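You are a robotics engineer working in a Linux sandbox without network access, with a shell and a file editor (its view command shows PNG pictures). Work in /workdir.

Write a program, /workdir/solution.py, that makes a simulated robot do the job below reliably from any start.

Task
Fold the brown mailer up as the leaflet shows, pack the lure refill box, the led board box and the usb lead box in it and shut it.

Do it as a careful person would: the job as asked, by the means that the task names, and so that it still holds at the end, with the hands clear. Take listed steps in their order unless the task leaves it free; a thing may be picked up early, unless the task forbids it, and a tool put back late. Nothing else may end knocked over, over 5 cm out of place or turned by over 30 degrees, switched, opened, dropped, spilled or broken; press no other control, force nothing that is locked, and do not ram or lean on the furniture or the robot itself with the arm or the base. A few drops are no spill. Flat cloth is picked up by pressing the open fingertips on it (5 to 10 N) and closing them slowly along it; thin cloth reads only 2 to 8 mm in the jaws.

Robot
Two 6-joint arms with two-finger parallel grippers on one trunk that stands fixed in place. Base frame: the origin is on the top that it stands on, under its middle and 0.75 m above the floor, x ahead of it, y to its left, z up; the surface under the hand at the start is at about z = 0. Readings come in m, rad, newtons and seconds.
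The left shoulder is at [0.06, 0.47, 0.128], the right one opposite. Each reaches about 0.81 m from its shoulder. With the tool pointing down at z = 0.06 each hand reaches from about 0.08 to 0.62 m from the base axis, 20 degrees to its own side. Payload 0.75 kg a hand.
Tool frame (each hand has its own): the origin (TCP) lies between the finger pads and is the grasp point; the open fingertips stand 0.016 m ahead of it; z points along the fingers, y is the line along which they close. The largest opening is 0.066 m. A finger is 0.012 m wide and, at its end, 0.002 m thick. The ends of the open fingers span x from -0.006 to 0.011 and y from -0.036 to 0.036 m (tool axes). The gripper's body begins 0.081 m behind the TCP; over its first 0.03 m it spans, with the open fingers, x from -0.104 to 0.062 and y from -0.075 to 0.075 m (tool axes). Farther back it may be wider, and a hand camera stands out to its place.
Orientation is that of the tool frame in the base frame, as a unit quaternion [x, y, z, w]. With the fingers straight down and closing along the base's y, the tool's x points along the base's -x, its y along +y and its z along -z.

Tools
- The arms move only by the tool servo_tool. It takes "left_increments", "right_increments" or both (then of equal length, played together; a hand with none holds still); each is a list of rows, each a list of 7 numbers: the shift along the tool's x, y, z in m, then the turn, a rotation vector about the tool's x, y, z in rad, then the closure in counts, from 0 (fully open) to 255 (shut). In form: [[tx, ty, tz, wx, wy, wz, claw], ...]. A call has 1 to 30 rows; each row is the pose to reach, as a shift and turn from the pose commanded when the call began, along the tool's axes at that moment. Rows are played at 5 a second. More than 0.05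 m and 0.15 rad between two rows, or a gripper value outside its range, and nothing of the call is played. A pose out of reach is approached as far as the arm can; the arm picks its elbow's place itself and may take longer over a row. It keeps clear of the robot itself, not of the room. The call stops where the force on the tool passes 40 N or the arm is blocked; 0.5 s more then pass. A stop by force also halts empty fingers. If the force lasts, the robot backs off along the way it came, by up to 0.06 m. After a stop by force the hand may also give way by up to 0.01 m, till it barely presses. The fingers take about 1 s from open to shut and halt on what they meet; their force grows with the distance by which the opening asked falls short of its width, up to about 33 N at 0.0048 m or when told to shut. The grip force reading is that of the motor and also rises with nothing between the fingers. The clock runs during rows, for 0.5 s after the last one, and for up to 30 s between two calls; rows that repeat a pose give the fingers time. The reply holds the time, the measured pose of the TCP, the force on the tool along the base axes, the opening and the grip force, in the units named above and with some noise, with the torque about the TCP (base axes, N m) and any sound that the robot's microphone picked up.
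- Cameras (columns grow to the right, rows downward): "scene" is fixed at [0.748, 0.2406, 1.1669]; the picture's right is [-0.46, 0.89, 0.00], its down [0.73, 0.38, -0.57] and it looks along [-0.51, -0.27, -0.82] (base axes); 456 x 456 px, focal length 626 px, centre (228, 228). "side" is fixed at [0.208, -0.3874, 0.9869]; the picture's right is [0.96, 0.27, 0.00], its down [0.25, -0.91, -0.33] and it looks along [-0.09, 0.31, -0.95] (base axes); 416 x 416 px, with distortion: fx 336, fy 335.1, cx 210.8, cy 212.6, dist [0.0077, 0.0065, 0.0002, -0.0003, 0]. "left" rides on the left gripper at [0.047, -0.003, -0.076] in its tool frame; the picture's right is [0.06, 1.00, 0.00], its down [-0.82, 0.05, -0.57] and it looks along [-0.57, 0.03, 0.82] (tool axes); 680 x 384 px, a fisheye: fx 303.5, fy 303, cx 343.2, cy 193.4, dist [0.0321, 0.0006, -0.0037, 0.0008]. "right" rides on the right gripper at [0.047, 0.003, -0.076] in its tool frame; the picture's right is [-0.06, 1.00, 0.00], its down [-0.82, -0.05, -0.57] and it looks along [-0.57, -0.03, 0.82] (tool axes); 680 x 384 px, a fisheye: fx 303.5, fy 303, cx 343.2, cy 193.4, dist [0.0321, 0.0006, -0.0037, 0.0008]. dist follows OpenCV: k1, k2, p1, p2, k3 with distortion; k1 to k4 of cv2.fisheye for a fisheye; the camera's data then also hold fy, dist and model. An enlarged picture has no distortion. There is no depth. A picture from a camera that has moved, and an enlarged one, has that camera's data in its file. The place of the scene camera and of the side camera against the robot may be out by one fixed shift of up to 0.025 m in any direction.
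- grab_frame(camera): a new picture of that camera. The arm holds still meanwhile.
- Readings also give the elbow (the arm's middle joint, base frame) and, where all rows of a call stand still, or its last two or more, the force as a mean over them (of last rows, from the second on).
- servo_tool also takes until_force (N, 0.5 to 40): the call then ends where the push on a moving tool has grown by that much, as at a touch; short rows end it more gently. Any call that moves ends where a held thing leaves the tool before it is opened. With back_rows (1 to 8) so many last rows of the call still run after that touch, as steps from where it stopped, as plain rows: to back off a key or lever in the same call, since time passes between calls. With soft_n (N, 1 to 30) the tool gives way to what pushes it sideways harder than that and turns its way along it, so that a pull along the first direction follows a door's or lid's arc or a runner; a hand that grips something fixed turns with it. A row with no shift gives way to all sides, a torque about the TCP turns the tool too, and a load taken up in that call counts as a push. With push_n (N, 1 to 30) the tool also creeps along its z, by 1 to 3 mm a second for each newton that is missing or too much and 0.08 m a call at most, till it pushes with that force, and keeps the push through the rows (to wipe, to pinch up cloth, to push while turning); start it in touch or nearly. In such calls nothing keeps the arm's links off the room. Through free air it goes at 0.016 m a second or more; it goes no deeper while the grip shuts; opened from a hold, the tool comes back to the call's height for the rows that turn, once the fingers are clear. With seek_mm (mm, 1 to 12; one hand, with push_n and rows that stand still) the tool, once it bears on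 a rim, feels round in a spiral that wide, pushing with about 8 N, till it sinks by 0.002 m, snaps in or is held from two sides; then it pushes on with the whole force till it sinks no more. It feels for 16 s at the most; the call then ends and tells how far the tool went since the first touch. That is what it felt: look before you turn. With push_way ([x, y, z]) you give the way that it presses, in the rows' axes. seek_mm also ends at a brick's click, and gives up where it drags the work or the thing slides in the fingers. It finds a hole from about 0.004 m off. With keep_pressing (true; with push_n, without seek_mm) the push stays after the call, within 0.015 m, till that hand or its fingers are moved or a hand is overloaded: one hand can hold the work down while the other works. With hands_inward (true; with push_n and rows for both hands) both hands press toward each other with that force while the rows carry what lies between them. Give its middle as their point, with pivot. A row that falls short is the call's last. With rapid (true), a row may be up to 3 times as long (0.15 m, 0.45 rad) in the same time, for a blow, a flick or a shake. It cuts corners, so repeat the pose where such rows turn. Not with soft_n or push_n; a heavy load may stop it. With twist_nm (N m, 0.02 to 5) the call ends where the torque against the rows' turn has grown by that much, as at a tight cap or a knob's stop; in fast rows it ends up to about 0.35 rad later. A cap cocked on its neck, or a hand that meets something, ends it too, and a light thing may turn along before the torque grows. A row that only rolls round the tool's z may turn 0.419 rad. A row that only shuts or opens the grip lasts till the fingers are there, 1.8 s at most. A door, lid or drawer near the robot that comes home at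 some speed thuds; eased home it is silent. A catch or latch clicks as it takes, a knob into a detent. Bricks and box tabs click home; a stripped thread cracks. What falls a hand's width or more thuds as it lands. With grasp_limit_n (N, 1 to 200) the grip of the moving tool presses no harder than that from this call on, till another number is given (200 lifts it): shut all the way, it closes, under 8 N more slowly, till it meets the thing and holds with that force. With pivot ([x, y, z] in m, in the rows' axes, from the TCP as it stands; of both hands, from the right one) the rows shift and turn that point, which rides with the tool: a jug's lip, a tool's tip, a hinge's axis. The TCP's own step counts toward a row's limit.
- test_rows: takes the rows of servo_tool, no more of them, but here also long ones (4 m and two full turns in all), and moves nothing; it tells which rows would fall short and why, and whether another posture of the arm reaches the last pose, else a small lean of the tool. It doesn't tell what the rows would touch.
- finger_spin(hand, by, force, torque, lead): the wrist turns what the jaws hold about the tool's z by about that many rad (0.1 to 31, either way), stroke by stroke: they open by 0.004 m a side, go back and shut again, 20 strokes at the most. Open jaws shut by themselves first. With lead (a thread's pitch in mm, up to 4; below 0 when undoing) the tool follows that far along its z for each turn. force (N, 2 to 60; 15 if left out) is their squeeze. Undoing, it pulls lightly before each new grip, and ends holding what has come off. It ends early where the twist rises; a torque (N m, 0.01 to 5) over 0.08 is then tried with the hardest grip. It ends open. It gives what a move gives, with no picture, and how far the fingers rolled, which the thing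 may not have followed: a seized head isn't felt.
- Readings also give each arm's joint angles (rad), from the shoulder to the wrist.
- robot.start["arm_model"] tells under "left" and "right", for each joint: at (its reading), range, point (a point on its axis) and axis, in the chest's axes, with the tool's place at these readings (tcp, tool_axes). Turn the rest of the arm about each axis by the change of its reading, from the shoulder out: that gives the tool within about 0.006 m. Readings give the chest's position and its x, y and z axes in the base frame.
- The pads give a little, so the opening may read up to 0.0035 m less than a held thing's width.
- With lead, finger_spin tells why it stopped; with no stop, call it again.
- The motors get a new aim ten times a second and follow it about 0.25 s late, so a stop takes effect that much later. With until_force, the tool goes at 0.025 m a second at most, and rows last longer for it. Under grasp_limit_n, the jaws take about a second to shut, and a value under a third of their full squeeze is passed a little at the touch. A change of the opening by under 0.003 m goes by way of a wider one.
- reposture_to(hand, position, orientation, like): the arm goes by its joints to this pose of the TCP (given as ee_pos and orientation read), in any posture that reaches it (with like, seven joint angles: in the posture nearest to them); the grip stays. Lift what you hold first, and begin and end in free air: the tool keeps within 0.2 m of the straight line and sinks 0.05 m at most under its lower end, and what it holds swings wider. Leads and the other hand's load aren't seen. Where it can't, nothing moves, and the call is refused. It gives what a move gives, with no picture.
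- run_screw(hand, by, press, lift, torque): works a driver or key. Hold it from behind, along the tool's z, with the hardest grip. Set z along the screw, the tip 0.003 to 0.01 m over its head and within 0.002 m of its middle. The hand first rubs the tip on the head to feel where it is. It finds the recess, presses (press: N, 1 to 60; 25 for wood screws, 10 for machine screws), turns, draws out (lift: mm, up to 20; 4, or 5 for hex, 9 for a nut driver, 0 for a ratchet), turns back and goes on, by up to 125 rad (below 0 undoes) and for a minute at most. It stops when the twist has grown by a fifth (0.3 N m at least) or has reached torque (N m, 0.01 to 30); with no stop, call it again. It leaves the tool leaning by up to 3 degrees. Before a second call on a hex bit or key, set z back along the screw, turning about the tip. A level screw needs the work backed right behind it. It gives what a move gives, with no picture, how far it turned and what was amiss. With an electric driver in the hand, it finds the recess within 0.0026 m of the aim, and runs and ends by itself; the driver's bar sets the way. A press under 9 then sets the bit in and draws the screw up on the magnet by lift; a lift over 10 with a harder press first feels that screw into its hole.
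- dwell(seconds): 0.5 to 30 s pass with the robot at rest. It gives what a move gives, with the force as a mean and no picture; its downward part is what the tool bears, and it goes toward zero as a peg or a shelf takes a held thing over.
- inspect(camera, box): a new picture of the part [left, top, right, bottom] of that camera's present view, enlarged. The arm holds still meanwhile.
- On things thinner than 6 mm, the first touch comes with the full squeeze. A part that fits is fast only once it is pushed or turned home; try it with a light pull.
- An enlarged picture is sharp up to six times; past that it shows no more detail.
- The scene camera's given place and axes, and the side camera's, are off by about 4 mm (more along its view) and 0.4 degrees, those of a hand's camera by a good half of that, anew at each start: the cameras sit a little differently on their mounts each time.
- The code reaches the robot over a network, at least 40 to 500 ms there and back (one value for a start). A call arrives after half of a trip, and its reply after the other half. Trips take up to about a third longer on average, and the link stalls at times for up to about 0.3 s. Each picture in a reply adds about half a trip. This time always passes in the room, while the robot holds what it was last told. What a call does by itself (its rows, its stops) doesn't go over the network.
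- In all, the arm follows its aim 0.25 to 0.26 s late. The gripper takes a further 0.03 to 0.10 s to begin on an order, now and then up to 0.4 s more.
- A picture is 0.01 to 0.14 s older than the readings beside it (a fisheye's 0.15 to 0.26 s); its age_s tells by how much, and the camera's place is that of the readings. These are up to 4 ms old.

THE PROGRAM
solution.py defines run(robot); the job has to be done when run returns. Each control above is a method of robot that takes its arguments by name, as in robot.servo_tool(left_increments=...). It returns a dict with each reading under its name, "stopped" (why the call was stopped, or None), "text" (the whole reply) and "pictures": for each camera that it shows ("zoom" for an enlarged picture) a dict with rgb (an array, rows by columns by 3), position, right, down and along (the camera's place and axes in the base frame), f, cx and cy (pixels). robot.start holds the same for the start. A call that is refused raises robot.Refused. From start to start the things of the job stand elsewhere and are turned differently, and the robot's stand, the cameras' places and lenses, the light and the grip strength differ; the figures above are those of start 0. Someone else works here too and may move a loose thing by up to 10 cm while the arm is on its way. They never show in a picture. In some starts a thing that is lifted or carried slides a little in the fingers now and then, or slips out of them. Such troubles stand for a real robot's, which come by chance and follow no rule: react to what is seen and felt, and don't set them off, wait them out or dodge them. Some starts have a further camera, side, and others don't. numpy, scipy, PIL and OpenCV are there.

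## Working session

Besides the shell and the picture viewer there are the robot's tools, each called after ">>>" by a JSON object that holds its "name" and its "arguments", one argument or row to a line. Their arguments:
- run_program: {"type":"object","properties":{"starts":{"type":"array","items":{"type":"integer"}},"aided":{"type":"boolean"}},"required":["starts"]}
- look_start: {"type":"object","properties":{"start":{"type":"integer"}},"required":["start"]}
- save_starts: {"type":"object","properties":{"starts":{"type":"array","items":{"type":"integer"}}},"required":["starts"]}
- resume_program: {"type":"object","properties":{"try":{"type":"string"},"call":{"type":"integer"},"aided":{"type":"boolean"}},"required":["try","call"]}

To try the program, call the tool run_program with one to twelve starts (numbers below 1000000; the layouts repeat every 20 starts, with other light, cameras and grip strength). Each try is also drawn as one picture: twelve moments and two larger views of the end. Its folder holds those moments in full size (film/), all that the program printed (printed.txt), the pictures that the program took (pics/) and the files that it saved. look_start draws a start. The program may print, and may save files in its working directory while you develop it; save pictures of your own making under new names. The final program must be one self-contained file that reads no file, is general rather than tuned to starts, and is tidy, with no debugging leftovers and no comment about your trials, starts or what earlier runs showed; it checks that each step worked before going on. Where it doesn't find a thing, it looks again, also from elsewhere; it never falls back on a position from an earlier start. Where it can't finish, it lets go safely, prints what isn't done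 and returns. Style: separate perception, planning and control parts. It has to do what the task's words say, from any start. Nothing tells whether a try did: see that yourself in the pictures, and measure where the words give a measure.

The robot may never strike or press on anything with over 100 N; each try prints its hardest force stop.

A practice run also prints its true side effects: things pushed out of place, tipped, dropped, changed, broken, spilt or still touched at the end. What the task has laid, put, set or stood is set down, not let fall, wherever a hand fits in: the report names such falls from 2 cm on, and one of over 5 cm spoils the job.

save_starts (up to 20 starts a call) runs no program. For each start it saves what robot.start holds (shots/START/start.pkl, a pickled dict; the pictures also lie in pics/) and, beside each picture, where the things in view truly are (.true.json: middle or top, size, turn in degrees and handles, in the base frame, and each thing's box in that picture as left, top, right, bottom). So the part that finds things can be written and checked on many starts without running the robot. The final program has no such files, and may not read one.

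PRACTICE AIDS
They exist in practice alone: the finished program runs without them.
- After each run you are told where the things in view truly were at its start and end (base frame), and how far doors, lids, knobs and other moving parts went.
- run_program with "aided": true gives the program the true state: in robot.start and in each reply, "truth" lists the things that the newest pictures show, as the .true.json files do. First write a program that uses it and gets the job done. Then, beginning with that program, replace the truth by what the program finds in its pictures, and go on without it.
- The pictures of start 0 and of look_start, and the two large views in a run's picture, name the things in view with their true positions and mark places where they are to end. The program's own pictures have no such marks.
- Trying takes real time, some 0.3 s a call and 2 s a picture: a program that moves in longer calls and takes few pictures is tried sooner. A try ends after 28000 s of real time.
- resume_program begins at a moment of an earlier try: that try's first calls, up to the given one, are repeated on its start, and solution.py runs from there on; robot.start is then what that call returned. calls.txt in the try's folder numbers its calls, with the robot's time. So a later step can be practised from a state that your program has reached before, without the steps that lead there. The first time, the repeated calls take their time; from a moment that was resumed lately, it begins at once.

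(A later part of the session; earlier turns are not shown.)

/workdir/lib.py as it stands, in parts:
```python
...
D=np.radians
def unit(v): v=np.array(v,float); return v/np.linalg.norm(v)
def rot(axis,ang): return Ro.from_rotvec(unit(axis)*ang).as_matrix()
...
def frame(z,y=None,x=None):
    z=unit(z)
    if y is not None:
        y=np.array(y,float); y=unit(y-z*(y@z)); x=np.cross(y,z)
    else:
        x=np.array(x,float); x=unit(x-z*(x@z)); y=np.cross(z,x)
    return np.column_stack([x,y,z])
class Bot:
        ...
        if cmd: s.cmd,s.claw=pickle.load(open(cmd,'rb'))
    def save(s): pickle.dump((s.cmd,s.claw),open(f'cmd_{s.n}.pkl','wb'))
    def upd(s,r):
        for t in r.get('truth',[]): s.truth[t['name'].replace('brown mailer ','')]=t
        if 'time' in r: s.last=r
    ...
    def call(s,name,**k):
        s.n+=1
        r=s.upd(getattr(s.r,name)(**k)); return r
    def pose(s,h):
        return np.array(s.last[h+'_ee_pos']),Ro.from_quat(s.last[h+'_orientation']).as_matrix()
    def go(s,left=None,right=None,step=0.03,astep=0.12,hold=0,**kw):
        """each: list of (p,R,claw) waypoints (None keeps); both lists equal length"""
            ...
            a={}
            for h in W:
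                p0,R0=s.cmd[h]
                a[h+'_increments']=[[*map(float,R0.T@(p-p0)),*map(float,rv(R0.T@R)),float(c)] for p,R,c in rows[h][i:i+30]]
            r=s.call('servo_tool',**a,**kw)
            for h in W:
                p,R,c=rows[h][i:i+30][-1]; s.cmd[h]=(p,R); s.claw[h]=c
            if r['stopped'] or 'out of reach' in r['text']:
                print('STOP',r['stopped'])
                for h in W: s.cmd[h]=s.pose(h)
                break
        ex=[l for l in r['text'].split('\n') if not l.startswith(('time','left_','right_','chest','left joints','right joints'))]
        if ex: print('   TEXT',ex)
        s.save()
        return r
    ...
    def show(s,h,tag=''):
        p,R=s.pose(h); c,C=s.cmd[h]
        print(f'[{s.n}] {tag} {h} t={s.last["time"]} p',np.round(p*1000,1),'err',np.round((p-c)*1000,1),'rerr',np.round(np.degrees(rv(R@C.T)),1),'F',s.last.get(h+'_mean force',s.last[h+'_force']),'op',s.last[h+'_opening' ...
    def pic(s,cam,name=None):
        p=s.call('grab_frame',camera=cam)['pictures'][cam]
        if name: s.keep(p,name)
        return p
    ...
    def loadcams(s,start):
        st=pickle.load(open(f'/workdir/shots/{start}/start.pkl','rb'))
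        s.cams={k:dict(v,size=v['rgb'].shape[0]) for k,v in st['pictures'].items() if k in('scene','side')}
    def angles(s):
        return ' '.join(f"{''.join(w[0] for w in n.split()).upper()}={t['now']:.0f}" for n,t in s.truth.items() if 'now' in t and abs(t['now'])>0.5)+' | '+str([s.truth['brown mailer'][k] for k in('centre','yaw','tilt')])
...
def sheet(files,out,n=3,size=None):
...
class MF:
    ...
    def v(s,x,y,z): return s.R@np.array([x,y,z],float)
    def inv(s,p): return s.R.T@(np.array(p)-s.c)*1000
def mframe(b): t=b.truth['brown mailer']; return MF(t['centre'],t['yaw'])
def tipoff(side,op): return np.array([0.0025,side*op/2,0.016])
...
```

```bash
cd /workdir; sed -i "s/'left joints','right joints'/'left joints','right joints','stops so far'/" lib.py; grep -v "stops so" runs/006_start8/printed.txt | head -24 | cut -c1-250; python3 - <<'E'
from lib import *
d='runs/006_start8/'
import glob
sheet([d+'a0.png',d+'l0.png',d+'a1.png',d+'l1.png'],'my/g.png',2,420)
E
```

```text
[ 0.6325  0.0689  0.      2.1869  0.6915  0.8464 -0.1577] [1.2597 0.535  0.     1.4684 0.     1.1382 0.0205]
[1]  left t=4.1 p [282.3 190.9  66.2] err [2.5 0.2 5.8] rerr [ 0.4 -0.9  0. ] F [0.8, -0.2, 1.9] op 0.066
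[1]  right t=4.1 p [194.7 -47.5  49.5] err [-1.5 -3.1 -0.5] rerr [-0.4 -0.2 -0.3] F [-2.0, -4.7, -0.4] op 0.0
[2] 30 right t=5.6 p [197.1 -42.2  33.2] err [0.9 2.2 3.2] rerr [ 0.3 -0.5 -0.4] F [-0.01, 1.21, 1.8] op 0.0
[3] 20 right t=7.0 p [197.9 -42.3  23.3] err [1.7 2.1 3.3] rerr [ 0.3 -0.5 -0.4] F [0.23, 1.1, 1.96] op 0.0
[4] 15 right t=8.4 p [197.9 -42.5  22. ] err [1.7 1.9 7. ] rerr [ 0.5 -0.5 -0.3] F [-1.08, -1.07, 12.77] op 0.0
[5] 10 right t=9.8 p [198.1 -42.1  21.8] err [ 1.9  2.3 11.8] rerr [ 0.7 -0.5 -0.3] F [-2.8, -4.56, 20.63] op 0.0
[6] 5 right t=11.3 p [198.8 -40.6  22.1] err [ 2.6  3.8 17.1] rerr [ 1.1 -0.8 -0.3] F [-3.09, -6.16, 25.85] op 0.0
STOP stopped in row 2 (right hand): the force on the tool passed its limit at 40 N (the readings are from after the stop); the commanded pose is now the measured one
[7] 0 right t=12.6 p [199.8 -40.7  22.8] err [0. 0. 0.] rerr [0. 0. 0.] F [-0.1, -3.0, 0.1] op 0.0
[8] 20 left t=14.0 p [282.7 189.8  58.6] err [ 2.9 -0.9  8.2] rerr [-0.  -1.1 -0.1] F [0.24, -0.53, 2.32] op 0.066
    tip [-240.3    3.6   28.3]  | [[0.207, -0.014, 0.002], -109.0, 0]
[9] 10 left t=15.4 p [282.2 190.4  49.8] err [ 2.4 -0.3  9.4] rerr [-0.  -1.1 -0.2] F [0.72, -0.79, 1.94] op 0.066
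    tip [-240.7    3.    19.5]  | [[0.207, -0.014, 0.002], -109.0, 0]
[10] 5 left t=16.9 p [282.5 190.3  44.3] err [ 2.7 -0.4  8.9] rerr [-0.  -1.1 -0.2] F [0.59, -0.36, 2.09] op 0.066
    tip [-240.7    3.3   14. ]  | [[0.207, -0.014, 0.002], -109.0, 0]
[11] 0 left t=18.4 p [282.2 190.7  38.7] err [2.4 0.  8.3] rerr [-0.1 -1.1 -0.4] F [0.49, -0.53, 2.39] op 0.066
    tip [-241.     3.     8.4]  | [[0.207, -0.014, 0.002], -109.0, 0]
[12] -5 left t=19.9 p [282.8 190.5  33.8] err [ 3.  -0.2  8.4] rerr [-0.  -1.1 -0.2] F [0.25, -0.42, 2.06] op 0.066
    tip [-241.     3.5    3.5]  | [[0.207, -0.014, 0.002], -109.0, 0]
[13] -10 left t=21.3 p [282.4 190.6  28.6] err [ 2.6 -0.1  8.2] rerr [-0.  -1.  -0.3] F [0.47, -0.48, 1.96] op 0.066
    tip [-241.     3.1   -1.7]  | [[0.207, -0.014, 0.002], -109.0, 0]
[16] -230 left t=23.8 p [276.7 184.3  27. ] err [0.2 3.1 6.6] rerr [ 0.2 -0.8 -0.3] F [-2.23, 2.2, 1.05] op 0.066
    tip [-233.3   -0.4   -3.2]  | [[0.207, -0.014, 0.002], -109.0, 0]
```

View /workdir/my/g.png

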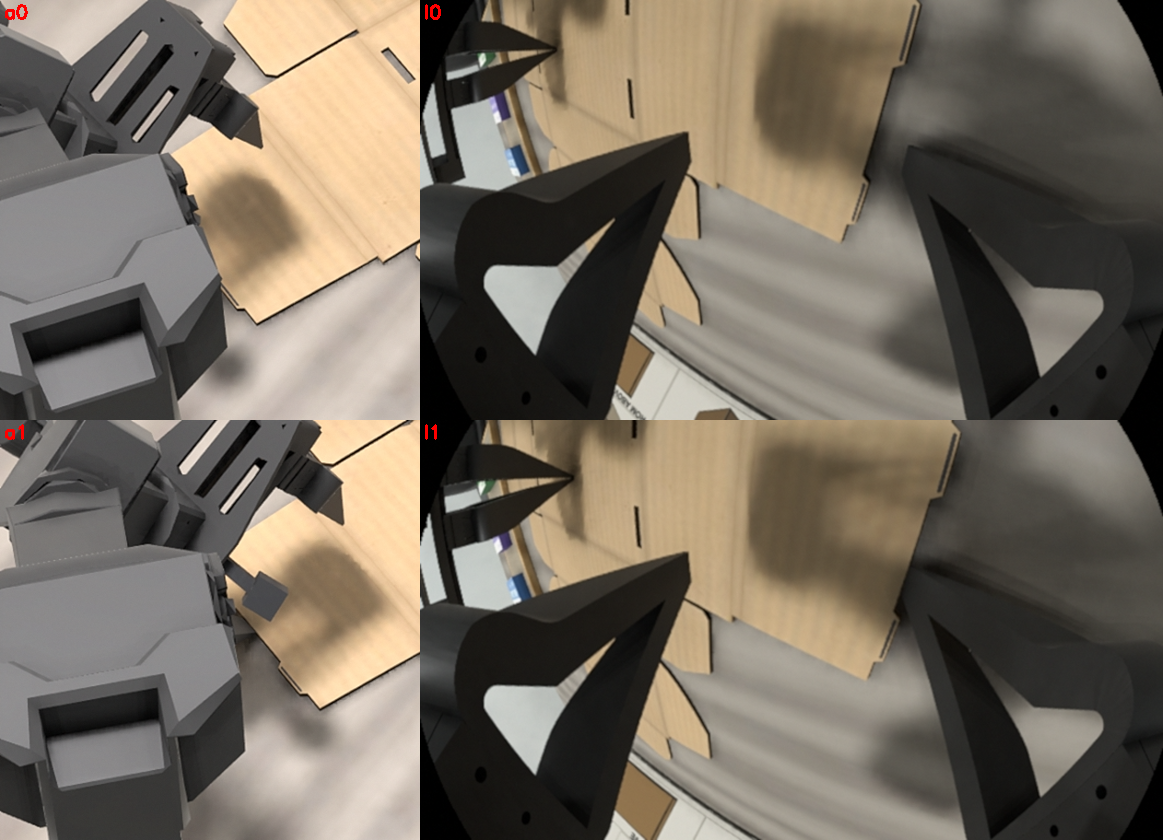

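```bash
cd /workdir; cat > solution.py <<'E'
import sys; sys.path.insert(0,'/workdir')
from lib import *
def run(robot):
    b=Bot(robot,'/workdir/runs/006_start8/cmd_5.pkl'); b.n=5; b.loadcams(8); M=MF([0.206,-0.016],-109)
    t=D(30)
    Rl=frame(z=M.v(np.sin(t),0,-np.cos(t)),y=M.v(np.cos(t),0,np.sin(t)))
    if Rl[0,0]>0: Rl=Rl@rot([0,0,1],np.pi)
    sd=1 if Rl[2,1]<0 else -1
    off=Rl@tipoff(sd,0.066)
    def tip():
        p,R=b.pose('left'); print('    tip',M.inv(p+R@tipoff(sd,.066)).round(1),b.angles())
    for z in (0,-16):
        b.go(left=(M.p(-240,0,z)-off,Rl,0),hold=2); b.show('left',z); tip()
    b.pic('left','l0')
    for x in (-225,-220,-215,-210):
        b.go(left=(M.p(x,0,-16)-off,Rl,0),hold=2); b.show('left',x); tip()
    b.pic('left','l1')
    for z in (-5,5,10,15,20,30,40):
        b.go(left=(M.p(x+max(0,z-10)*0.3,0,z)-off,Rl,0),hold=2); b.show('left',z); tip()
    b.show('right')
    b.pic('left','l2')
E
```

```text
(no output)
```

>>> {"name": "resume_program", "arguments": {
  "try": "006_start8",
  "call": 5,
  "aided": true
}}

```text
start 8: the program ran to its end; ended at 30 s after 16 calls; force stops 4, the hardest at 58 N; side effects: mailer is still touched; picture: runs/007_start8/film.png
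truly, at the start (base frame, m): brown mailer middle [0.206, -0.016, 0.002], turned -109.0 degrees; lure refill box middle [0.133, -0.321, 0.02], turned -94.0 degrees; brown mailer inside top [0.21, -0.018, 0.003], turned -109.0 degrees; led board box middle [0.221, -0.322, 0.02], turned -91.0 degrees; usb lead box middle [0.309, -0.322, 0.021], turned -87.0 degrees; spares board middle [0.221, -0.322, 0.006], turned -91.0 degrees; brown mailer right lid wing middle [0.338, -0.172, 0.002], turned to 0.0 degrees (shut 90.0, open 0.0); brown mailer right back ear middle [0.251, -0.153, 0.002], turned to 0.0 degrees (shut 90.0, open 0.0); brown mailer right inner wall middle [0.143, -0.2, 0.002], turned to 0.0 degrees (shut 90.0, open 0.0); brown mailer left inner wall middle [0.269, 0.167, 0.002], turned to 0.0 degrees (shut 90.0, open 0.0); brown mailer right wall top middle [0.154, -0.168, 0.002], turned to 0.0 degrees (shut 90.0, open 0.0); brown mailer right outer wall middle [0.166, -0.135, 0.002], turned to -0.0 degrees (shut 90.0, open 0.0); brown mailer left wall top middle [0.258, 0.135, 0.002], turned to 0.0 degrees (shut 90.0, open 0.0); brown mailer lid middle [0.371, -0.073, 0.002], turned to -0.0 degrees (shut 90.0, open 0.0); brown mailer tuck flap middle [0.449, -0.099, 0.002], turned to -0.0 degrees (shut 90.0, open 0.0); brown mailer back wall middle [0.29, -0.045, 0.002], turned to -0.0 degrees (shut 90.0, open 0.0)
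truly, at the end (base frame, m): brown mailer middle [0.203, -0.025, 0.002], turned -108.0 degrees; lure refill box middle [0.133, -0.321, 0.02], turned -94.0 degrees; brown mailer inside top [0.207, -0.026, 0.003], turned -108.0 degrees; led board box middle [0.221, -0.322, 0.02], turned -91.0 degrees; usb lead box middle [0.309, -0.322, 0.021], turned -87.0 degrees; brown mailer left inner wall middle [0.263, 0.16, 0.002], turned to 0.1 degrees (shut 90.0, open 0.0); brown mailer left wall top middle [0.252, 0.127, 0.002], turned to 0.0 degrees (shut 90.0, open 0.0); brown mailer back wall middle [0.287, -0.052, 0.002], turned to -0.0 degrees (shut 90.0, open 0.0); brown mailer left outer wall middle [0.242, 0.094, 0.002], turned to -0.0 degrees (shut 90.0, open 0.0); brown mailer front wall middle [0.12, 0.002, 0.002], turned to 0.1 degrees (shut 90.0, open 0.0); brown mailer right outer wall middle [0.165, -0.144, 0.002], turned to 0.0 degrees (shut 90.0, open 0.0); brown mailer right back ear middle [0.251, -0.161, 0.002], turned to 0.0 degrees (shut 90.0, open 0.0); brown mailer left back ear middle [0.321, 0.058, 0.002], turned to 0.0 degrees (shut 90.0, open 0.0); brown mailer right front ear middle [0.086, -0.108, 0.002], turned to 0.0 degrees (shut 90.0, open 0.0); brown mailer left front ear middle [0.156, 0.111, 0.002], turned to 0.0 degrees (shut 90.0, open 0.0); brown mailer right wall top middle [0.154, -0.177, 0.002], turned to -0.0 degrees (shut 90.0, open 0.0)
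truly, parts that move: brown mailer right lid wing turns from 90 (shut) to 0 (open) degrees: 0 at the start, 0 to 0 on the way, 0 at the end; brown mailer right back ear turns from 90 (shut) to 0 (open) degrees: 0 at the start, 0 to 0 on the way, 0 at the end; brown mailer right inner wall turns from 90 (shut) to 0 (open) degrees: 0 at the start, 0 to 0 on the way, 0 at the end; brown mailer left inner wall turns from 90 (shut) to 0 (open) degrees: 0 at the start, 0 to 0.1 on the way, 0.1 at the end; brown mailer right wall top turns from 90 (shut) to 0 (open) degrees: 0 at the start, 0 to 0 on the way, -0 at the end; brown mailer right outer wall turns from 90 (shut) to 0 (open) degrees: -0 at the start, -0 to 0.1 on the way, 0 at the end; brown mailer left wall top turns from 90 (shut) to 0 (open) degrees: 0 at the start, 0 to 0.2 on the way, 0 at the end; brown mailer lid turns from 90 (shut) to 0 (open) degrees: -0 at the start, -0 to -0 on the way, -0 at the end
0.0658
    tip [-235.9    3.8   -4.4]  | [[0.206, -0.015, 0.002], -109.0, 0]
STOP stopped in row 3 (left hand): the force on the tool passed its limit at 40 N (the readings are from after the stop); the commanded pose is now the measured one
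   TEXT ['stopped in row 3 (left hand): the force on the tool passed its limit at 40 N (the readings are from after the stop); the commanded pose is now the measured one']
[11] -215 left t=17.1 p [282.4 182.   26.3] err [0. 0. 0.] rerr [0. 0. 0.] F [-3.81, 20.9, 23.16] op 0.0659
    tip [-232.4    4.8   -4.2]  | [[0.206, -0.015, 0.002], -109.0, 0]
STOP stopped in row 3 (left hand): the force on the tool passed its limit at 40 N (the readings are from after the stop); the commanded pose is now the measured one
   TEXT ['stopped in row 3 (left hand): the force on the tool passed its limit at 40 N (the readings are from after the stop); the commanded pose is now the measured one']
[12] -210 left t=18.4 p [280.7 173.9  26. ] err [0. 0. 0.] rerr [0. 0. 0.] F [-2.99, 20.23, 20.24] op 0.0653
    tip [-224.1    6.    -4.6]  | [[0.205, -0.021, 0.002], -109.0, 0]
[14] -5 left t=20.5 p [274.8 170.3  25.9] err [4.8 8.  0.5] rerr [ 0.4 -0.8  0.5] F [2.32, 5.65, 3.8] op 0.0663
    tip [-219.4    2.    -4.2]  | [[0.204, -0.024, 0.002], -108.0, 0]
[15] 5 left t=22.0 p [268.5 171.5  26.2] err [-1.5  9.2 -9.2] rerr [1.4 1.  0.3] F [-0.22, 0.76, -2.81] op 0.0663
    tip [-218.7   -5.3   -3.7]  | [[0.203, -0.025, 0.002], -108.0, 0]
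[16] 10 left t=23.5 p [268.4 169.7  31.5] err [-1.6  7.4 -8.9] rerr [1.3 1.  0.3] F [0.2, 0.24, -3.1] op 0.0663
    tip [-216.9   -4.8    1.5]  | [[0.203, -0.025, 0.002], -108.0, 0]
[17] 15 left t=24.9 p [268. 168.  37.] err [-1.5  7.1 -8.4] rerr [1.3 1.  0.3] F [0.17, 0.1, -3.26] op 0.0663
    tip [-215.2   -4.6    7. ]  | [[0.203, -0.025, 0.002], -108.0, 0]
[18] 20 left t=26.4 p [267.9 166.2  41.6] err [-1.2  6.7 -8.8] rerr [1.4 0.9 0.2] F [0.22, 0.07, -3.38] op 0.0663
    tip [-213.5   -4.1   11.7]  | [[0.203, -0.025, 0.002], -108.0, 0]
[19] 30 left t=27.8 p [266.8 162.8  50.9] err [-1.3  6.2 -9.5] rerr [1.4 0.9 0.2] F [0.11, 0.35, -3.15] op 0.0663
    tip [-210.   -4.   21.]  | [[0.203, -0.025, 0.002], -108.0, 0]
[20] 40 left t=29.2 p [265.9 160.6  60.4] err [ -1.2   6.8 -10. ] rerr [1.4 0.9 0.2] F [0.01, 0.03, -2.87] op 0.0663
    tip [-207.6   -4.1   30.5]  | [[0.203, -0.025, 0.002], -108.0, 0]
[20]  right t=29.2 p [198.2 -42.1  22.7] err [ 2.   2.3 12.7] rerr [ 0.8 -0.5 -0.4] F [0.07, -0.1, 0.74] op 0.0
```

```bash
cd /workdir; head -12 runs/007_start8/printed.txt | cut -c1-250; python3 - <<'E'
from lib import *
d='runs/007_start8/'
import glob
sheet([d+'l0.png',d+'l1.png'],'my/g.png',2,420)
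E
```

```text
[6] 0 left t=11.2 p [281.7 191.3  34. ] err [1.9 0.6 3.6] rerr [ 0.4 -0.8 -0.2] F [0.34, -0.35, 1.85] op 0.066
    tip [-241.6    2.     3.8]  | [[0.206, -0.016, 0.002], -109.0, 0]
[7] -16 left t=12.6 p [282.6 191.4  25.9] err [ 2.8  0.7 11.5] rerr [-0.2 -0.5  0.6] F [-5.99, 9.33, 19.92] op 0.0655
    tip [-241.6    2.5   -4.5]  | [[0.206, -0.016, 0.002], -109.0, 0]
STOP stopped in row 2 (left hand): the force on the tool passed its limit at 58 N (the readings are from after the stop); the commanded pose is now the measured one
   TEXT ['stopped in row 2 (left hand): the force on the tool passed its limit at 58 N (the readings are from after the stop); the commanded pose is now the measured one']
[9] -225 left t=14.5 p [283.  190.9  26.2] err [0. 0. 0.] rerr [0. 0. 0.] F [-0.7, -0.1, 0.3] op 0.0662
    tip [-241.2    2.7   -4.2]  | [[0.206, -0.016, 0.002], -109.0, 0]
STOP stopped in row 3 (left hand): the force on the tool passed its limit at 40 N (the readings are from after the stop); the commanded pose is now the measured one
   TEXT ['stopped in row 3 (left hand): the force on the tool passed its limit at 40 N (the readings are from after the stop); the commanded pose is now the measured one']
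[10] -220 left t=15.8 p [282.8 185.6  26.1] err [0. 0. 0.] rerr [0. 0. 0.] F [-6.32, 25.68, 31.16] op 0.0658
    tip [-235.9    3.8   -4.4]  | [[0.206, -0.015, 0.002], -109.0, 0]
```

View /workdir/my/g.png

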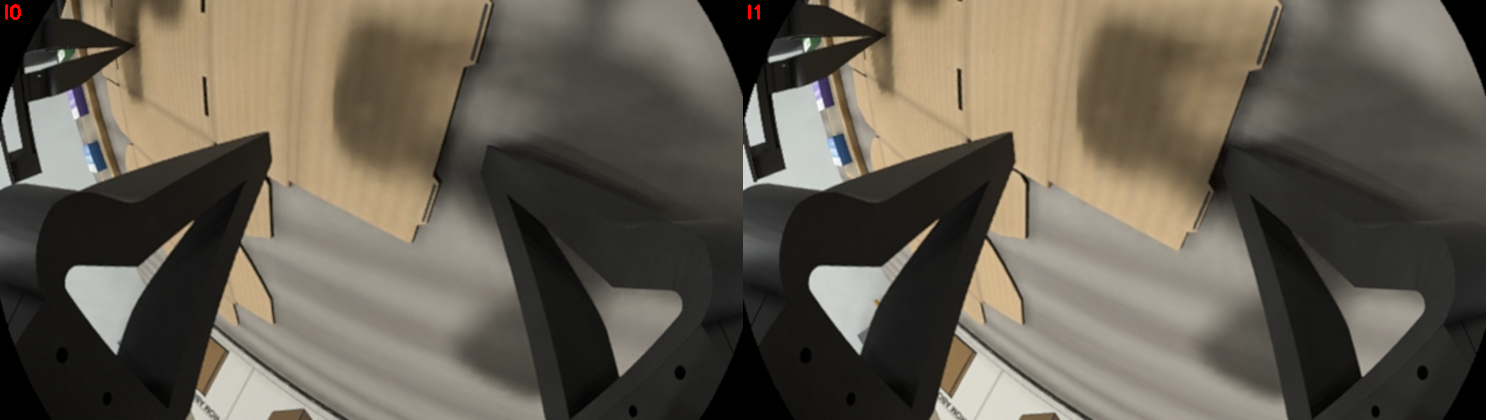

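```bash
cd /workdir; python3 - <<'E'
s=open('/workdir/lib.py').read()
s=s.replace("""    def save(s): pickle.dump((s.cmd,s.claw),open(f'cmd_{s.n}.pkl','wb'))""","""    def save(s):
        pickle.dump((s.cmd,s.claw),open(f'cmd_{s.n}.pkl','wb'))
        with open('log.pkl','ab') as f: pickle.dump((s.n,dict(s.cmd),{k:v for k,v in s.last.items() if k not in('pictures','arm_model')}),f)""")
s=s.replace("print('STOP',r['stopped'])","print('STOP')")
s+='''
_print=print
def print(*a):
    with open('out.txt','a') as f: _print(*a,file=f)
'''
open('/workdir/lib.py','w').write(s)
E
cat > solution.py <<'E'
import sys; sys.path.insert(0,'/workdir')
from lib import *
def run(robot):
    b=Bot(robot,'/workdir/runs/006_start8/cmd_2.pkl'); b.n=2; b.loadcams(8); M=MF([0.206,-0.016],-109)
    b.go(right=(None,None,None),hold=10,push_n=12,keep_pressing=True); b.show('right')
    t=D(30)
    Rl=frame(z=M.v(np.sin(t),0,-np.cos(t)),y=M.v(np.cos(t),0,np.sin(t)))
    if Rl[0,0]>0: Rl=Rl@rot([0,0,1],np.pi)
    sd=1 if Rl[2,1]<0 else -1
    off=Rl@tipoff(sd,0.066)
    def tip():
        p,R=b.pose('left'); print('    tip',M.inv(p+R@tipoff(sd,.066)).round(1),b.angles())
    def rel(x,z,**k):
        b.go(left=(b.cmd['left'][0]+M.v(x,0,z)/1000,None,None),**k); b.show('left',(x,z)); tip()
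    b.go(left=(M.p(-232,0,5)-off,Rl,0),hold=2); b.show('left'); tip()
    way=list(map(float,Rl.T@[0,0,-1]))
    rel(0,0,hold=8,push_n=1,push_way=way)
    rel(12,0,step=0.002,push_n=1,push_way=way)
    b.pic('left','l0')
    rel(4,0,step=0.002,hold=1)
    rel(4,0,step=0.002,hold=1)
    for i in range(8): rel(1,4,step=0.002,hold=1)
    b.pic('left','l1')
    b.show('right')
E
```

```text
(no output)
```

>>> {"name": "resume_program", "arguments": {
  "try": "006_start8",
  "call": 2,
  "aided": true
}}

```text
start 8: the program ran to its end; ended at 32 s after 16 calls; force stops 0; side effects: mailer is still touched; picture: runs/008_start8/film.png
truly, at the start (base frame, m): brown mailer middle [0.206, -0.016, 0.002], turned -109.0 degrees; lure refill box middle [0.133, -0.321, 0.02], turned -94.0 degrees; brown mailer inside top [0.21, -0.018, 0.003], turned -109.0 degrees; led board box middle [0.221, -0.322, 0.02], turned -91.0 degrees; usb lead box middle [0.309, -0.322, 0.021], turned -87.0 degrees; spares board middle [0.221, -0.322, 0.006], turned -91.0 degrees; brown mailer right lid wing middle [0.338, -0.172, 0.002], turned to 0.0 degrees (shut 90.0, open 0.0); brown mailer right back ear middle [0.251, -0.153, 0.002], turned to 0.0 degrees (shut 90.0, open 0.0); brown mailer right inner wall middle [0.143, -0.2, 0.002], turned to 0.0 degrees (shut 90.0, open 0.0); brown mailer left inner wall middle [0.269, 0.167, 0.002], turned to 0.0 degrees (shut 90.0, open 0.0); brown mailer right wall top middle [0.154, -0.168, 0.002], turned to 0.0 degrees (shut 90.0, open 0.0); brown mailer right outer wall middle [0.166, -0.135, 0.002], turned to -0.0 degrees (shut 90.0, open 0.0); brown mailer left wall top middle [0.258, 0.135, 0.002], turned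 to 0.0 degrees (shut 90.0, open 0.0); brown mailer lid middle [0.371, -0.073, 0.002], turned to -0.0 degrees (shut 90.0, open 0.0); brown mailer tuck flap middle [0.449, -0.099, 0.002], turned to -0.0 degrees (shut 90.0, open 0.0); brown mailer back wall middle [0.29, -0.045, 0.002], turned to -0.0 degrees (shut 90.0, open 0.0)
truly, at the end (base frame, m): brown mailer middle [0.207, -0.015, 0.002], turned -109.0 degrees; lure refill box middle [0.133, -0.321, 0.02], turned -94.0 degrees; brown mailer inside top [0.21, -0.017, 0.003], turned -109.0 degrees; led board box middle [0.221, -0.322, 0.02], turned -91.0 degrees; usb lead box middle [0.309, -0.322, 0.021], turned -87.0 degrees; brown mailer left inner wall middle [0.269, 0.168, 0.002], turned to -0.0 degrees (shut 90.0, open 0.0); brown mailer left wall top middle [0.258, 0.136, 0.002], turned to 0.0 degrees (shut 90.0, open 0.0); brown mailer left outer wall middle [0.247, 0.103, 0.002], turned to 0.0 degrees (shut 90.0, open 0.0); brown mailer back wall middle [0.29, -0.044, 0.002], turned to 0.0 degrees (shut 90.0, open 0.0); brown mailer right outer wall middle [0.166, -0.134, 0.002], turned to 0.0 degrees (shut 90.0, open 0.0); brown mailer front wall middle [0.124, 0.013, 0.002], turned to 0.1 degrees (shut 90.0, open 0.0); brown mailer right back ear middle [0.251, -0.152, 0.002], turned to 0.0 degrees (shut 90.0, open 0.0); brown mailer left back ear middle [0.326, 0.066, 0.002], turned to 0.0 degrees (shut 90.0, open 0.0); brown mailer left front ear middle [0.162, 0.122, 0.002], turned to -0.0 degrees (shut 90.0, open 0.0); brown mailer right front ear middle [0.087, -0.096, 0.002], turned to 0.0 degrees (shut 90.0, open 0.0); brown mailer right wall top middle [0.155, -0.167, 0.002], turned to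 -0.0 degrees (shut 90.0, open 0.0)
truly, parts that move: brown mailer right lid wing turns from 90 (shut) to 0 (open) degrees: 0 at the start, 0 to 0 on the way, 0 at the end; brown mailer right back ear turns from 90 (shut) to 0 (open) degrees: 0 at the start, 0 to 0 on the way, 0 at the end; brown mailer right inner wall turns from 90 (shut) to 0 (open) degrees: 0 at the start, 0 to 0 on the way, 0 at the end; brown mailer left inner wall turns from 90 (shut) to 0 (open) degrees: 0 at the start, 0 to 0 on the way, -0 at the end; brown mailer right wall top turns from 90 (shut) to 0 (open) degrees: 0 at the start, 0 to 0 on the way, -0 at the end; brown mailer right outer wall turns from 90 (shut) to 0 (open) degrees: -0 at the start, -0 to -0 on the way, 0 at the end; brown mailer left wall top turns from 90 (shut) to 0 (open) degrees: 0 at the start, 0 to 0 on the way, 0 at the end; brown mailer lid turns from 90 (shut) to 0 (open) degrees: -0 at the start, -0 to -0 on the way, -0 at the end
```

```bash
cd /workdir; cat > o <<'E'
#!/bin/bash
d=$(ls -d /workdir/runs/* | sort | tail -1); echo $d; cut -c1-${W:-260} $d/out.txt; tail -8 $d/printed.txt | cut -c1-200
if [ $# -gt 0 ]; then python3 - "$@" <<F
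import sys; sys.path.insert(0,'/workdir')
from lib import *
import glob
fs=[]
for a in sys.argv[3:]: fs+=sorted(glob.glob('$d/'+a+'.png'),key=os.path.getmtime)
sheet(fs,'/workdir/my/g.png',int(sys.argv[1]),int(sys.argv[2]))
F
fi
E
chmod +x o; ./o 2 384 l0 l1
```

```text
/workdir/runs/008_start8
[3]  right t=8.6 p [197.8 -41.   22.2] err [ 1.6  3.4 -7.8] rerr [ 0.9 -0.6 -0.3] F [-1.68, -1.24, 11.64] op 0.0
[4]  left t=10.0 p [281.4 183.   40.4] err [ 4.2 -0.1  5. ] rerr [ 0.4 -0.7  0.1] F [0.77, 0.15, 1.84] op 0.066
    tip [-233.6    4.3   10.2]  | [[0.206, -0.015, 0.002], -109.0, 0]
[5] (0, 0) left t=12.7 p [281.6 182.9  35.4] err [ 4.4 -0.2  0. ] rerr [ 0.4 -0.8 -0. ] F [0.56, 0.13, 2.03] op 0.066
    tip [-233.6    4.5    5.2]  | [[0.206, -0.015, 0.002], -109.0, 0]
[6] (12, 0) left t=14.8 p [274.4 175.   30.4] err [ 1.1  3.3 -5. ] rerr [ 0.7 -0.4 -0.3] F [-2.3, 2.4, 1.0] op 0.066
    tip [-223.9    0.2    0.3]  | [[0.206, -0.015, 0.002], -109.0, 0]
[8] (4, 0) left t=16.8 p [272.5 170.6  29.3] err [ 0.5  2.6 -6.1] rerr [ 0.7 -0.4 -0.3] F [-2.2, 2.8, 1.7] op 0.066
    tip [-219.1   -0.2   -0.8]  | [[0.207, -0.015, 0.002], -109.0, 0]
[9] (4, 0) left t=18.3 p [272.1 168.1  28.8] err [ 1.4  3.9 -6.6] rerr [ 0.8 -0.5 -0.3] F [-2.0, 2.7, 0.8] op 0.066
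    tip [-216.7    0.3   -1.2]  | [[0.207, -0.015, 0.002], -109.0, 0]
[10] (1, 4) left t=19.9 p [271.2 166.8  29.4] err [  0.8   3.6 -10. ] rerr [ 1.  -0.1  0. ] F [-2.2, 1.6, -0.5] op 0.066
    tip [-215.2   -0.5   -0.6]  | [[0.207, -0.015, 0.002], -109.0, 0]
[11] (1, 4) left t=21.6 p [271.6 166.5  31. ] err [  1.6   4.2 -12.4] rerr [1.3 0.2 0.1] F [-1.9, 1.6, -2.2] op 0.066
    tip [-215.1   -0.2    1.1]  | [[0.207, -0.015, 0.002], -109.0, 0]
[12] (1, 4) left t=23.2 p [270.6 165.   32.1] err [  0.9   3.7 -15.3] rerr [ 1.6  0.5 -0. ] F [-0.6, 0.6, -2.2] op 0.066
    tip [-213.4   -0.8    2.3]  | [[0.207, -0.015, 0.002], -109.0, 0]
[13] (1, 4) left t=24.9 p [269.6 164.6  34.5] err [  0.2   4.2 -16.9] rerr [1.7 0.7 0. ] F [0.3, 1.2, -4.0] op 0.066
    tip [-212.8   -1.8    4.7]  | [[0.207, -0.015, 0.002], -109.0, 0]
[14] (1, 4) left t=26.6 p [268.9 163.4  38.5] err [ -0.2   3.9 -16.9] rerr [ 1.7  0.8 -0. ] F [-0.5, -0.3, -3.5] op 0.066
    tip [-211.4   -2.1    8.7]  | [[0.207, -0.015, 0.002], -109.0, 0]
[15] (1, 4) left t=28.2 p [269.  161.6  43. ] err [  0.3   3.1 -16.4] rerr [1.7 0.7 0.1] F [0.9, 0.1, -2.4] op 0.066
    tip [-209.7   -1.5   13.2]  | [[0.207, -0.015, 0.002], -109.0, 0]
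[16] (1, 4) left t=29.8 p [268.3 160.8  46.4] err [ -0.1   3.2 -17. ] rerr [1.8 0.7 0. ] F [0.8, 0.1, -4.1] op 0.066
    tip [-208.8   -1.8   16.7]  | [[0.207, -0.015, 0.002], -109.0, 0]
[17] (1, 4) left t=31.5 p [268.  160.   50.8] err [ -0.1   3.4 -16.6] rerr [1.7 0.7 0. ] F [0.3, -0.8, -2.6] op 0.066
    tip [-207.9   -1.8   21. ]  | [[0.207, -0.015, 0.002], -109.0, 0]
[18]  right t=31.5 p [198.  -40.9  22.2] err [ 1.8  3.5 -7.8] rerr [ 0.9 -0.7 -0.2] F [-1.7, -1.1, 13.7] op 0.0
```

```bash
cd /workdir; cat > solution.py <<'E'
import sys; sys.path.insert(0,'/workdir')
from lib import *
def run(robot):
    b=Bot(robot); b.loadcams(8); M=mframe(b)
    rng=np.random.default_rng(0)
    R0={'left':frame(z=[0,-.3,-1],y=[1,0.5,0]),'right':frame(z=[0,.3,-1],y=[-1,0.5,0])}
    P0={'left':np.array([.28,.18,.15]),'right':np.array([.25,-.18,.15])}
    b.go(**{h:(P0[h],R0[h],0) for h in P0},hold=2)
    for it in range(10):
        d=unit(rng.normal(size=3))*0.002; w=unit(rng.normal(size=3))*0.012*(it%2)
        for k in range(8):
            b.go(**{h:(b.cmd[h][0]+d*(1+(k>4)),Ro.from_rotvec(w).as_matrix()@b.cmd[h][1],0) for h in P0})
        b.call('dwell',seconds=2); b.save()
    for it in range(20):
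        d=rng.normal(size=3)*0.035; w=rng.normal(size=3)*0.2
        b.go(**{h:(P0[h]+d,Ro.from_rotvec(w).as_matrix()@R0[h],0) for h in P0},step=0.01 if it%2 else 0.04)
        b.call('dwell',seconds=0.5); b.save()
    b.go(**{h:(P0[h]*[1,1,0]+[0,0,.035],R0[h],255) for h in P0},hold=2)
    for k in range(14):
        b.go(**{h:(b.cmd[h][0]-[0,0,.002],None,None) for h in P0},hold=1); b.show('left'); b.show('right')
    for k in range(14):
        b.go(**{h:(b.cmd[h][0]+[0,0,.002],None,None) for h in P0},hold=1); b.show('left'); b.show('right')
E
```

```text
(no output)
```

>>> {"name": "run_program", "arguments": {
  "starts": [8],
  "aided": true
}}

```text
start 8: the program ran to its end; ended at 228 s after 160 calls; force stops 1, the hardest at 42 N; side effects: none; picture: runs/009_start8/film.png
truly, at the start (base frame, m): brown mailer middle [0.206, -0.016, 0.002], turned -109.0 degrees; lure refill box middle [0.133, -0.321, 0.02], turned -94.0 degrees; brown mailer inside top [0.21, -0.018, 0.003], turned -109.0 degrees; led board box middle [0.221, -0.322, 0.02], turned -91.0 degrees; usb lead box middle [0.309, -0.322, 0.021], turned -87.0 degrees; spares board middle [0.221, -0.322, 0.006], turned -91.0 degrees; brown mailer right lid wing middle [0.338, -0.172, 0.002], turned to 0.0 degrees (shut 90.0, open 0.0); brown mailer right back ear middle [0.251, -0.153, 0.002], turned to 0.0 degrees (shut 90.0, open 0.0); brown mailer right inner wall middle [0.143, -0.2, 0.002], turned to 0.0 degrees (shut 90.0, open 0.0); brown mailer left inner wall middle [0.269, 0.167, 0.002], turned to 0.0 degrees (shut 90.0, open 0.0); brown mailer right wall top middle [0.154, -0.168, 0.002], turned to 0.0 degrees (shut 90.0, open 0.0); brown mailer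 right outer wall middle [0.166, -0.135, 0.002], turned to -0.0 degrees (shut 90.0, open 0.0); brown mailer left wall top middle [0.258, 0.135, 0.002], turned to 0.0 degrees (shut 90.0, open 0.0); brown mailer lid middle [0.371, -0.073, 0.002], turned to -0.0 degrees (shut 90.0, open 0.0); brown mailer tuck flap middle [0.449, -0.099, 0.002], turned to -0.0 degrees (shut 90.0, open 0.0); brown mailer back wall middle [0.29, -0.045, 0.002], turned to -0.0 degrees (shut 90.0, open 0.0)
truly, at the end (base frame, m): brown mailer middle [0.206, -0.013, 0.002], turned -108.0 degrees; lure refill box middle [0.133, -0.321, 0.02], turned -94.0 degrees; brown mailer inside top [0.21, -0.015, 0.003], turned -108.0 degrees; led board box middle [0.221, -0.322, 0.02], turned -91.0 degrees; usb lead box middle [0.309, -0.322, 0.021], turned -87.0 degrees; brown mailer left inner wall middle [0.266, 0.171, 0.002], turned to 0.0 degrees (shut 90.0, open 0.0); brown mailer right back ear middle [0.254, -0.149, 0.002], turned to 0.0 degrees (shut 90.0, open 0.0); brown mailer left wall top middle [0.256, 0.139, 0.002], turned to -0.0 degrees (shut 90.0, open 0.0); brown mailer left outer wall middle [0.245, 0.106, 0.002], turned to -0.0 degrees (shut 90.0, open 0.0); brown mailer right lid wing middle [0.34, -0.167, 0.002], turned to 0.0 degrees (shut 90.0, open 0.0); brown mailer right wall top middle [0.157, -0.165, 0.002], turned to -0.0 degrees (shut 90.0, open 0.0); brown mailer right outer wall middle [0.168, -0.132, 0.002], turned to 0.0 degrees (shut 90.0, open 0.0); brown mailer right inner wall middle [0.147, -0.198, 0.002], turned to -0.0 degrees (shut 90.0, open 0.0); brown mailer left back ear middle [0.324, 0.069, 0.002], turned to 0.1 degrees (shut 90.0, open 0.0); brown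 mailer left front ear middle [0.159, 0.123, 0.002], turned to -0.0 degrees (shut 90.0, open 0.0); spares board middle [0.221, -0.322, 0.006], turned -91.0 degrees
truly, parts that move: brown mailer right lid wing turns from 90 (shut) to 0 (open) degrees: 0 at the start, 0 to 0 on the way, 0 at the end; brown mailer right back ear turns from 90 (shut) to 0 (open) degrees: 0 at the start, -0.9 to 0 on the way, 0 at the end; brown mailer right inner wall turns from 90 (shut) to 0 (open) degrees: 0 at the start, 0 to 0 on the way, -0 at the end; brown mailer left inner wall turns from 90 (shut) to 0 (open) degrees: 0 at the start, 0 to 0.2 on the way, 0 at the end; brown mailer right wall top turns from 90 (shut) to 0 (open) degrees: 0 at the start, 0 to 0 on the way, -0 at the end; brown mailer right outer wall turns from 90 (shut) to 0 (open) degrees: -0 at the start, -0 to -0 on the way, 0 at the end; brown mailer left wall top turns from 90 (shut) to 0 (open) degrees: 0 at the start, 0 to 0.1 on the way, -0 at the end; brown mailer lid turns from 90 (shut) to 0 (open) degrees: -0 at the start, -0 to -0 on the way, -0 at the end
```

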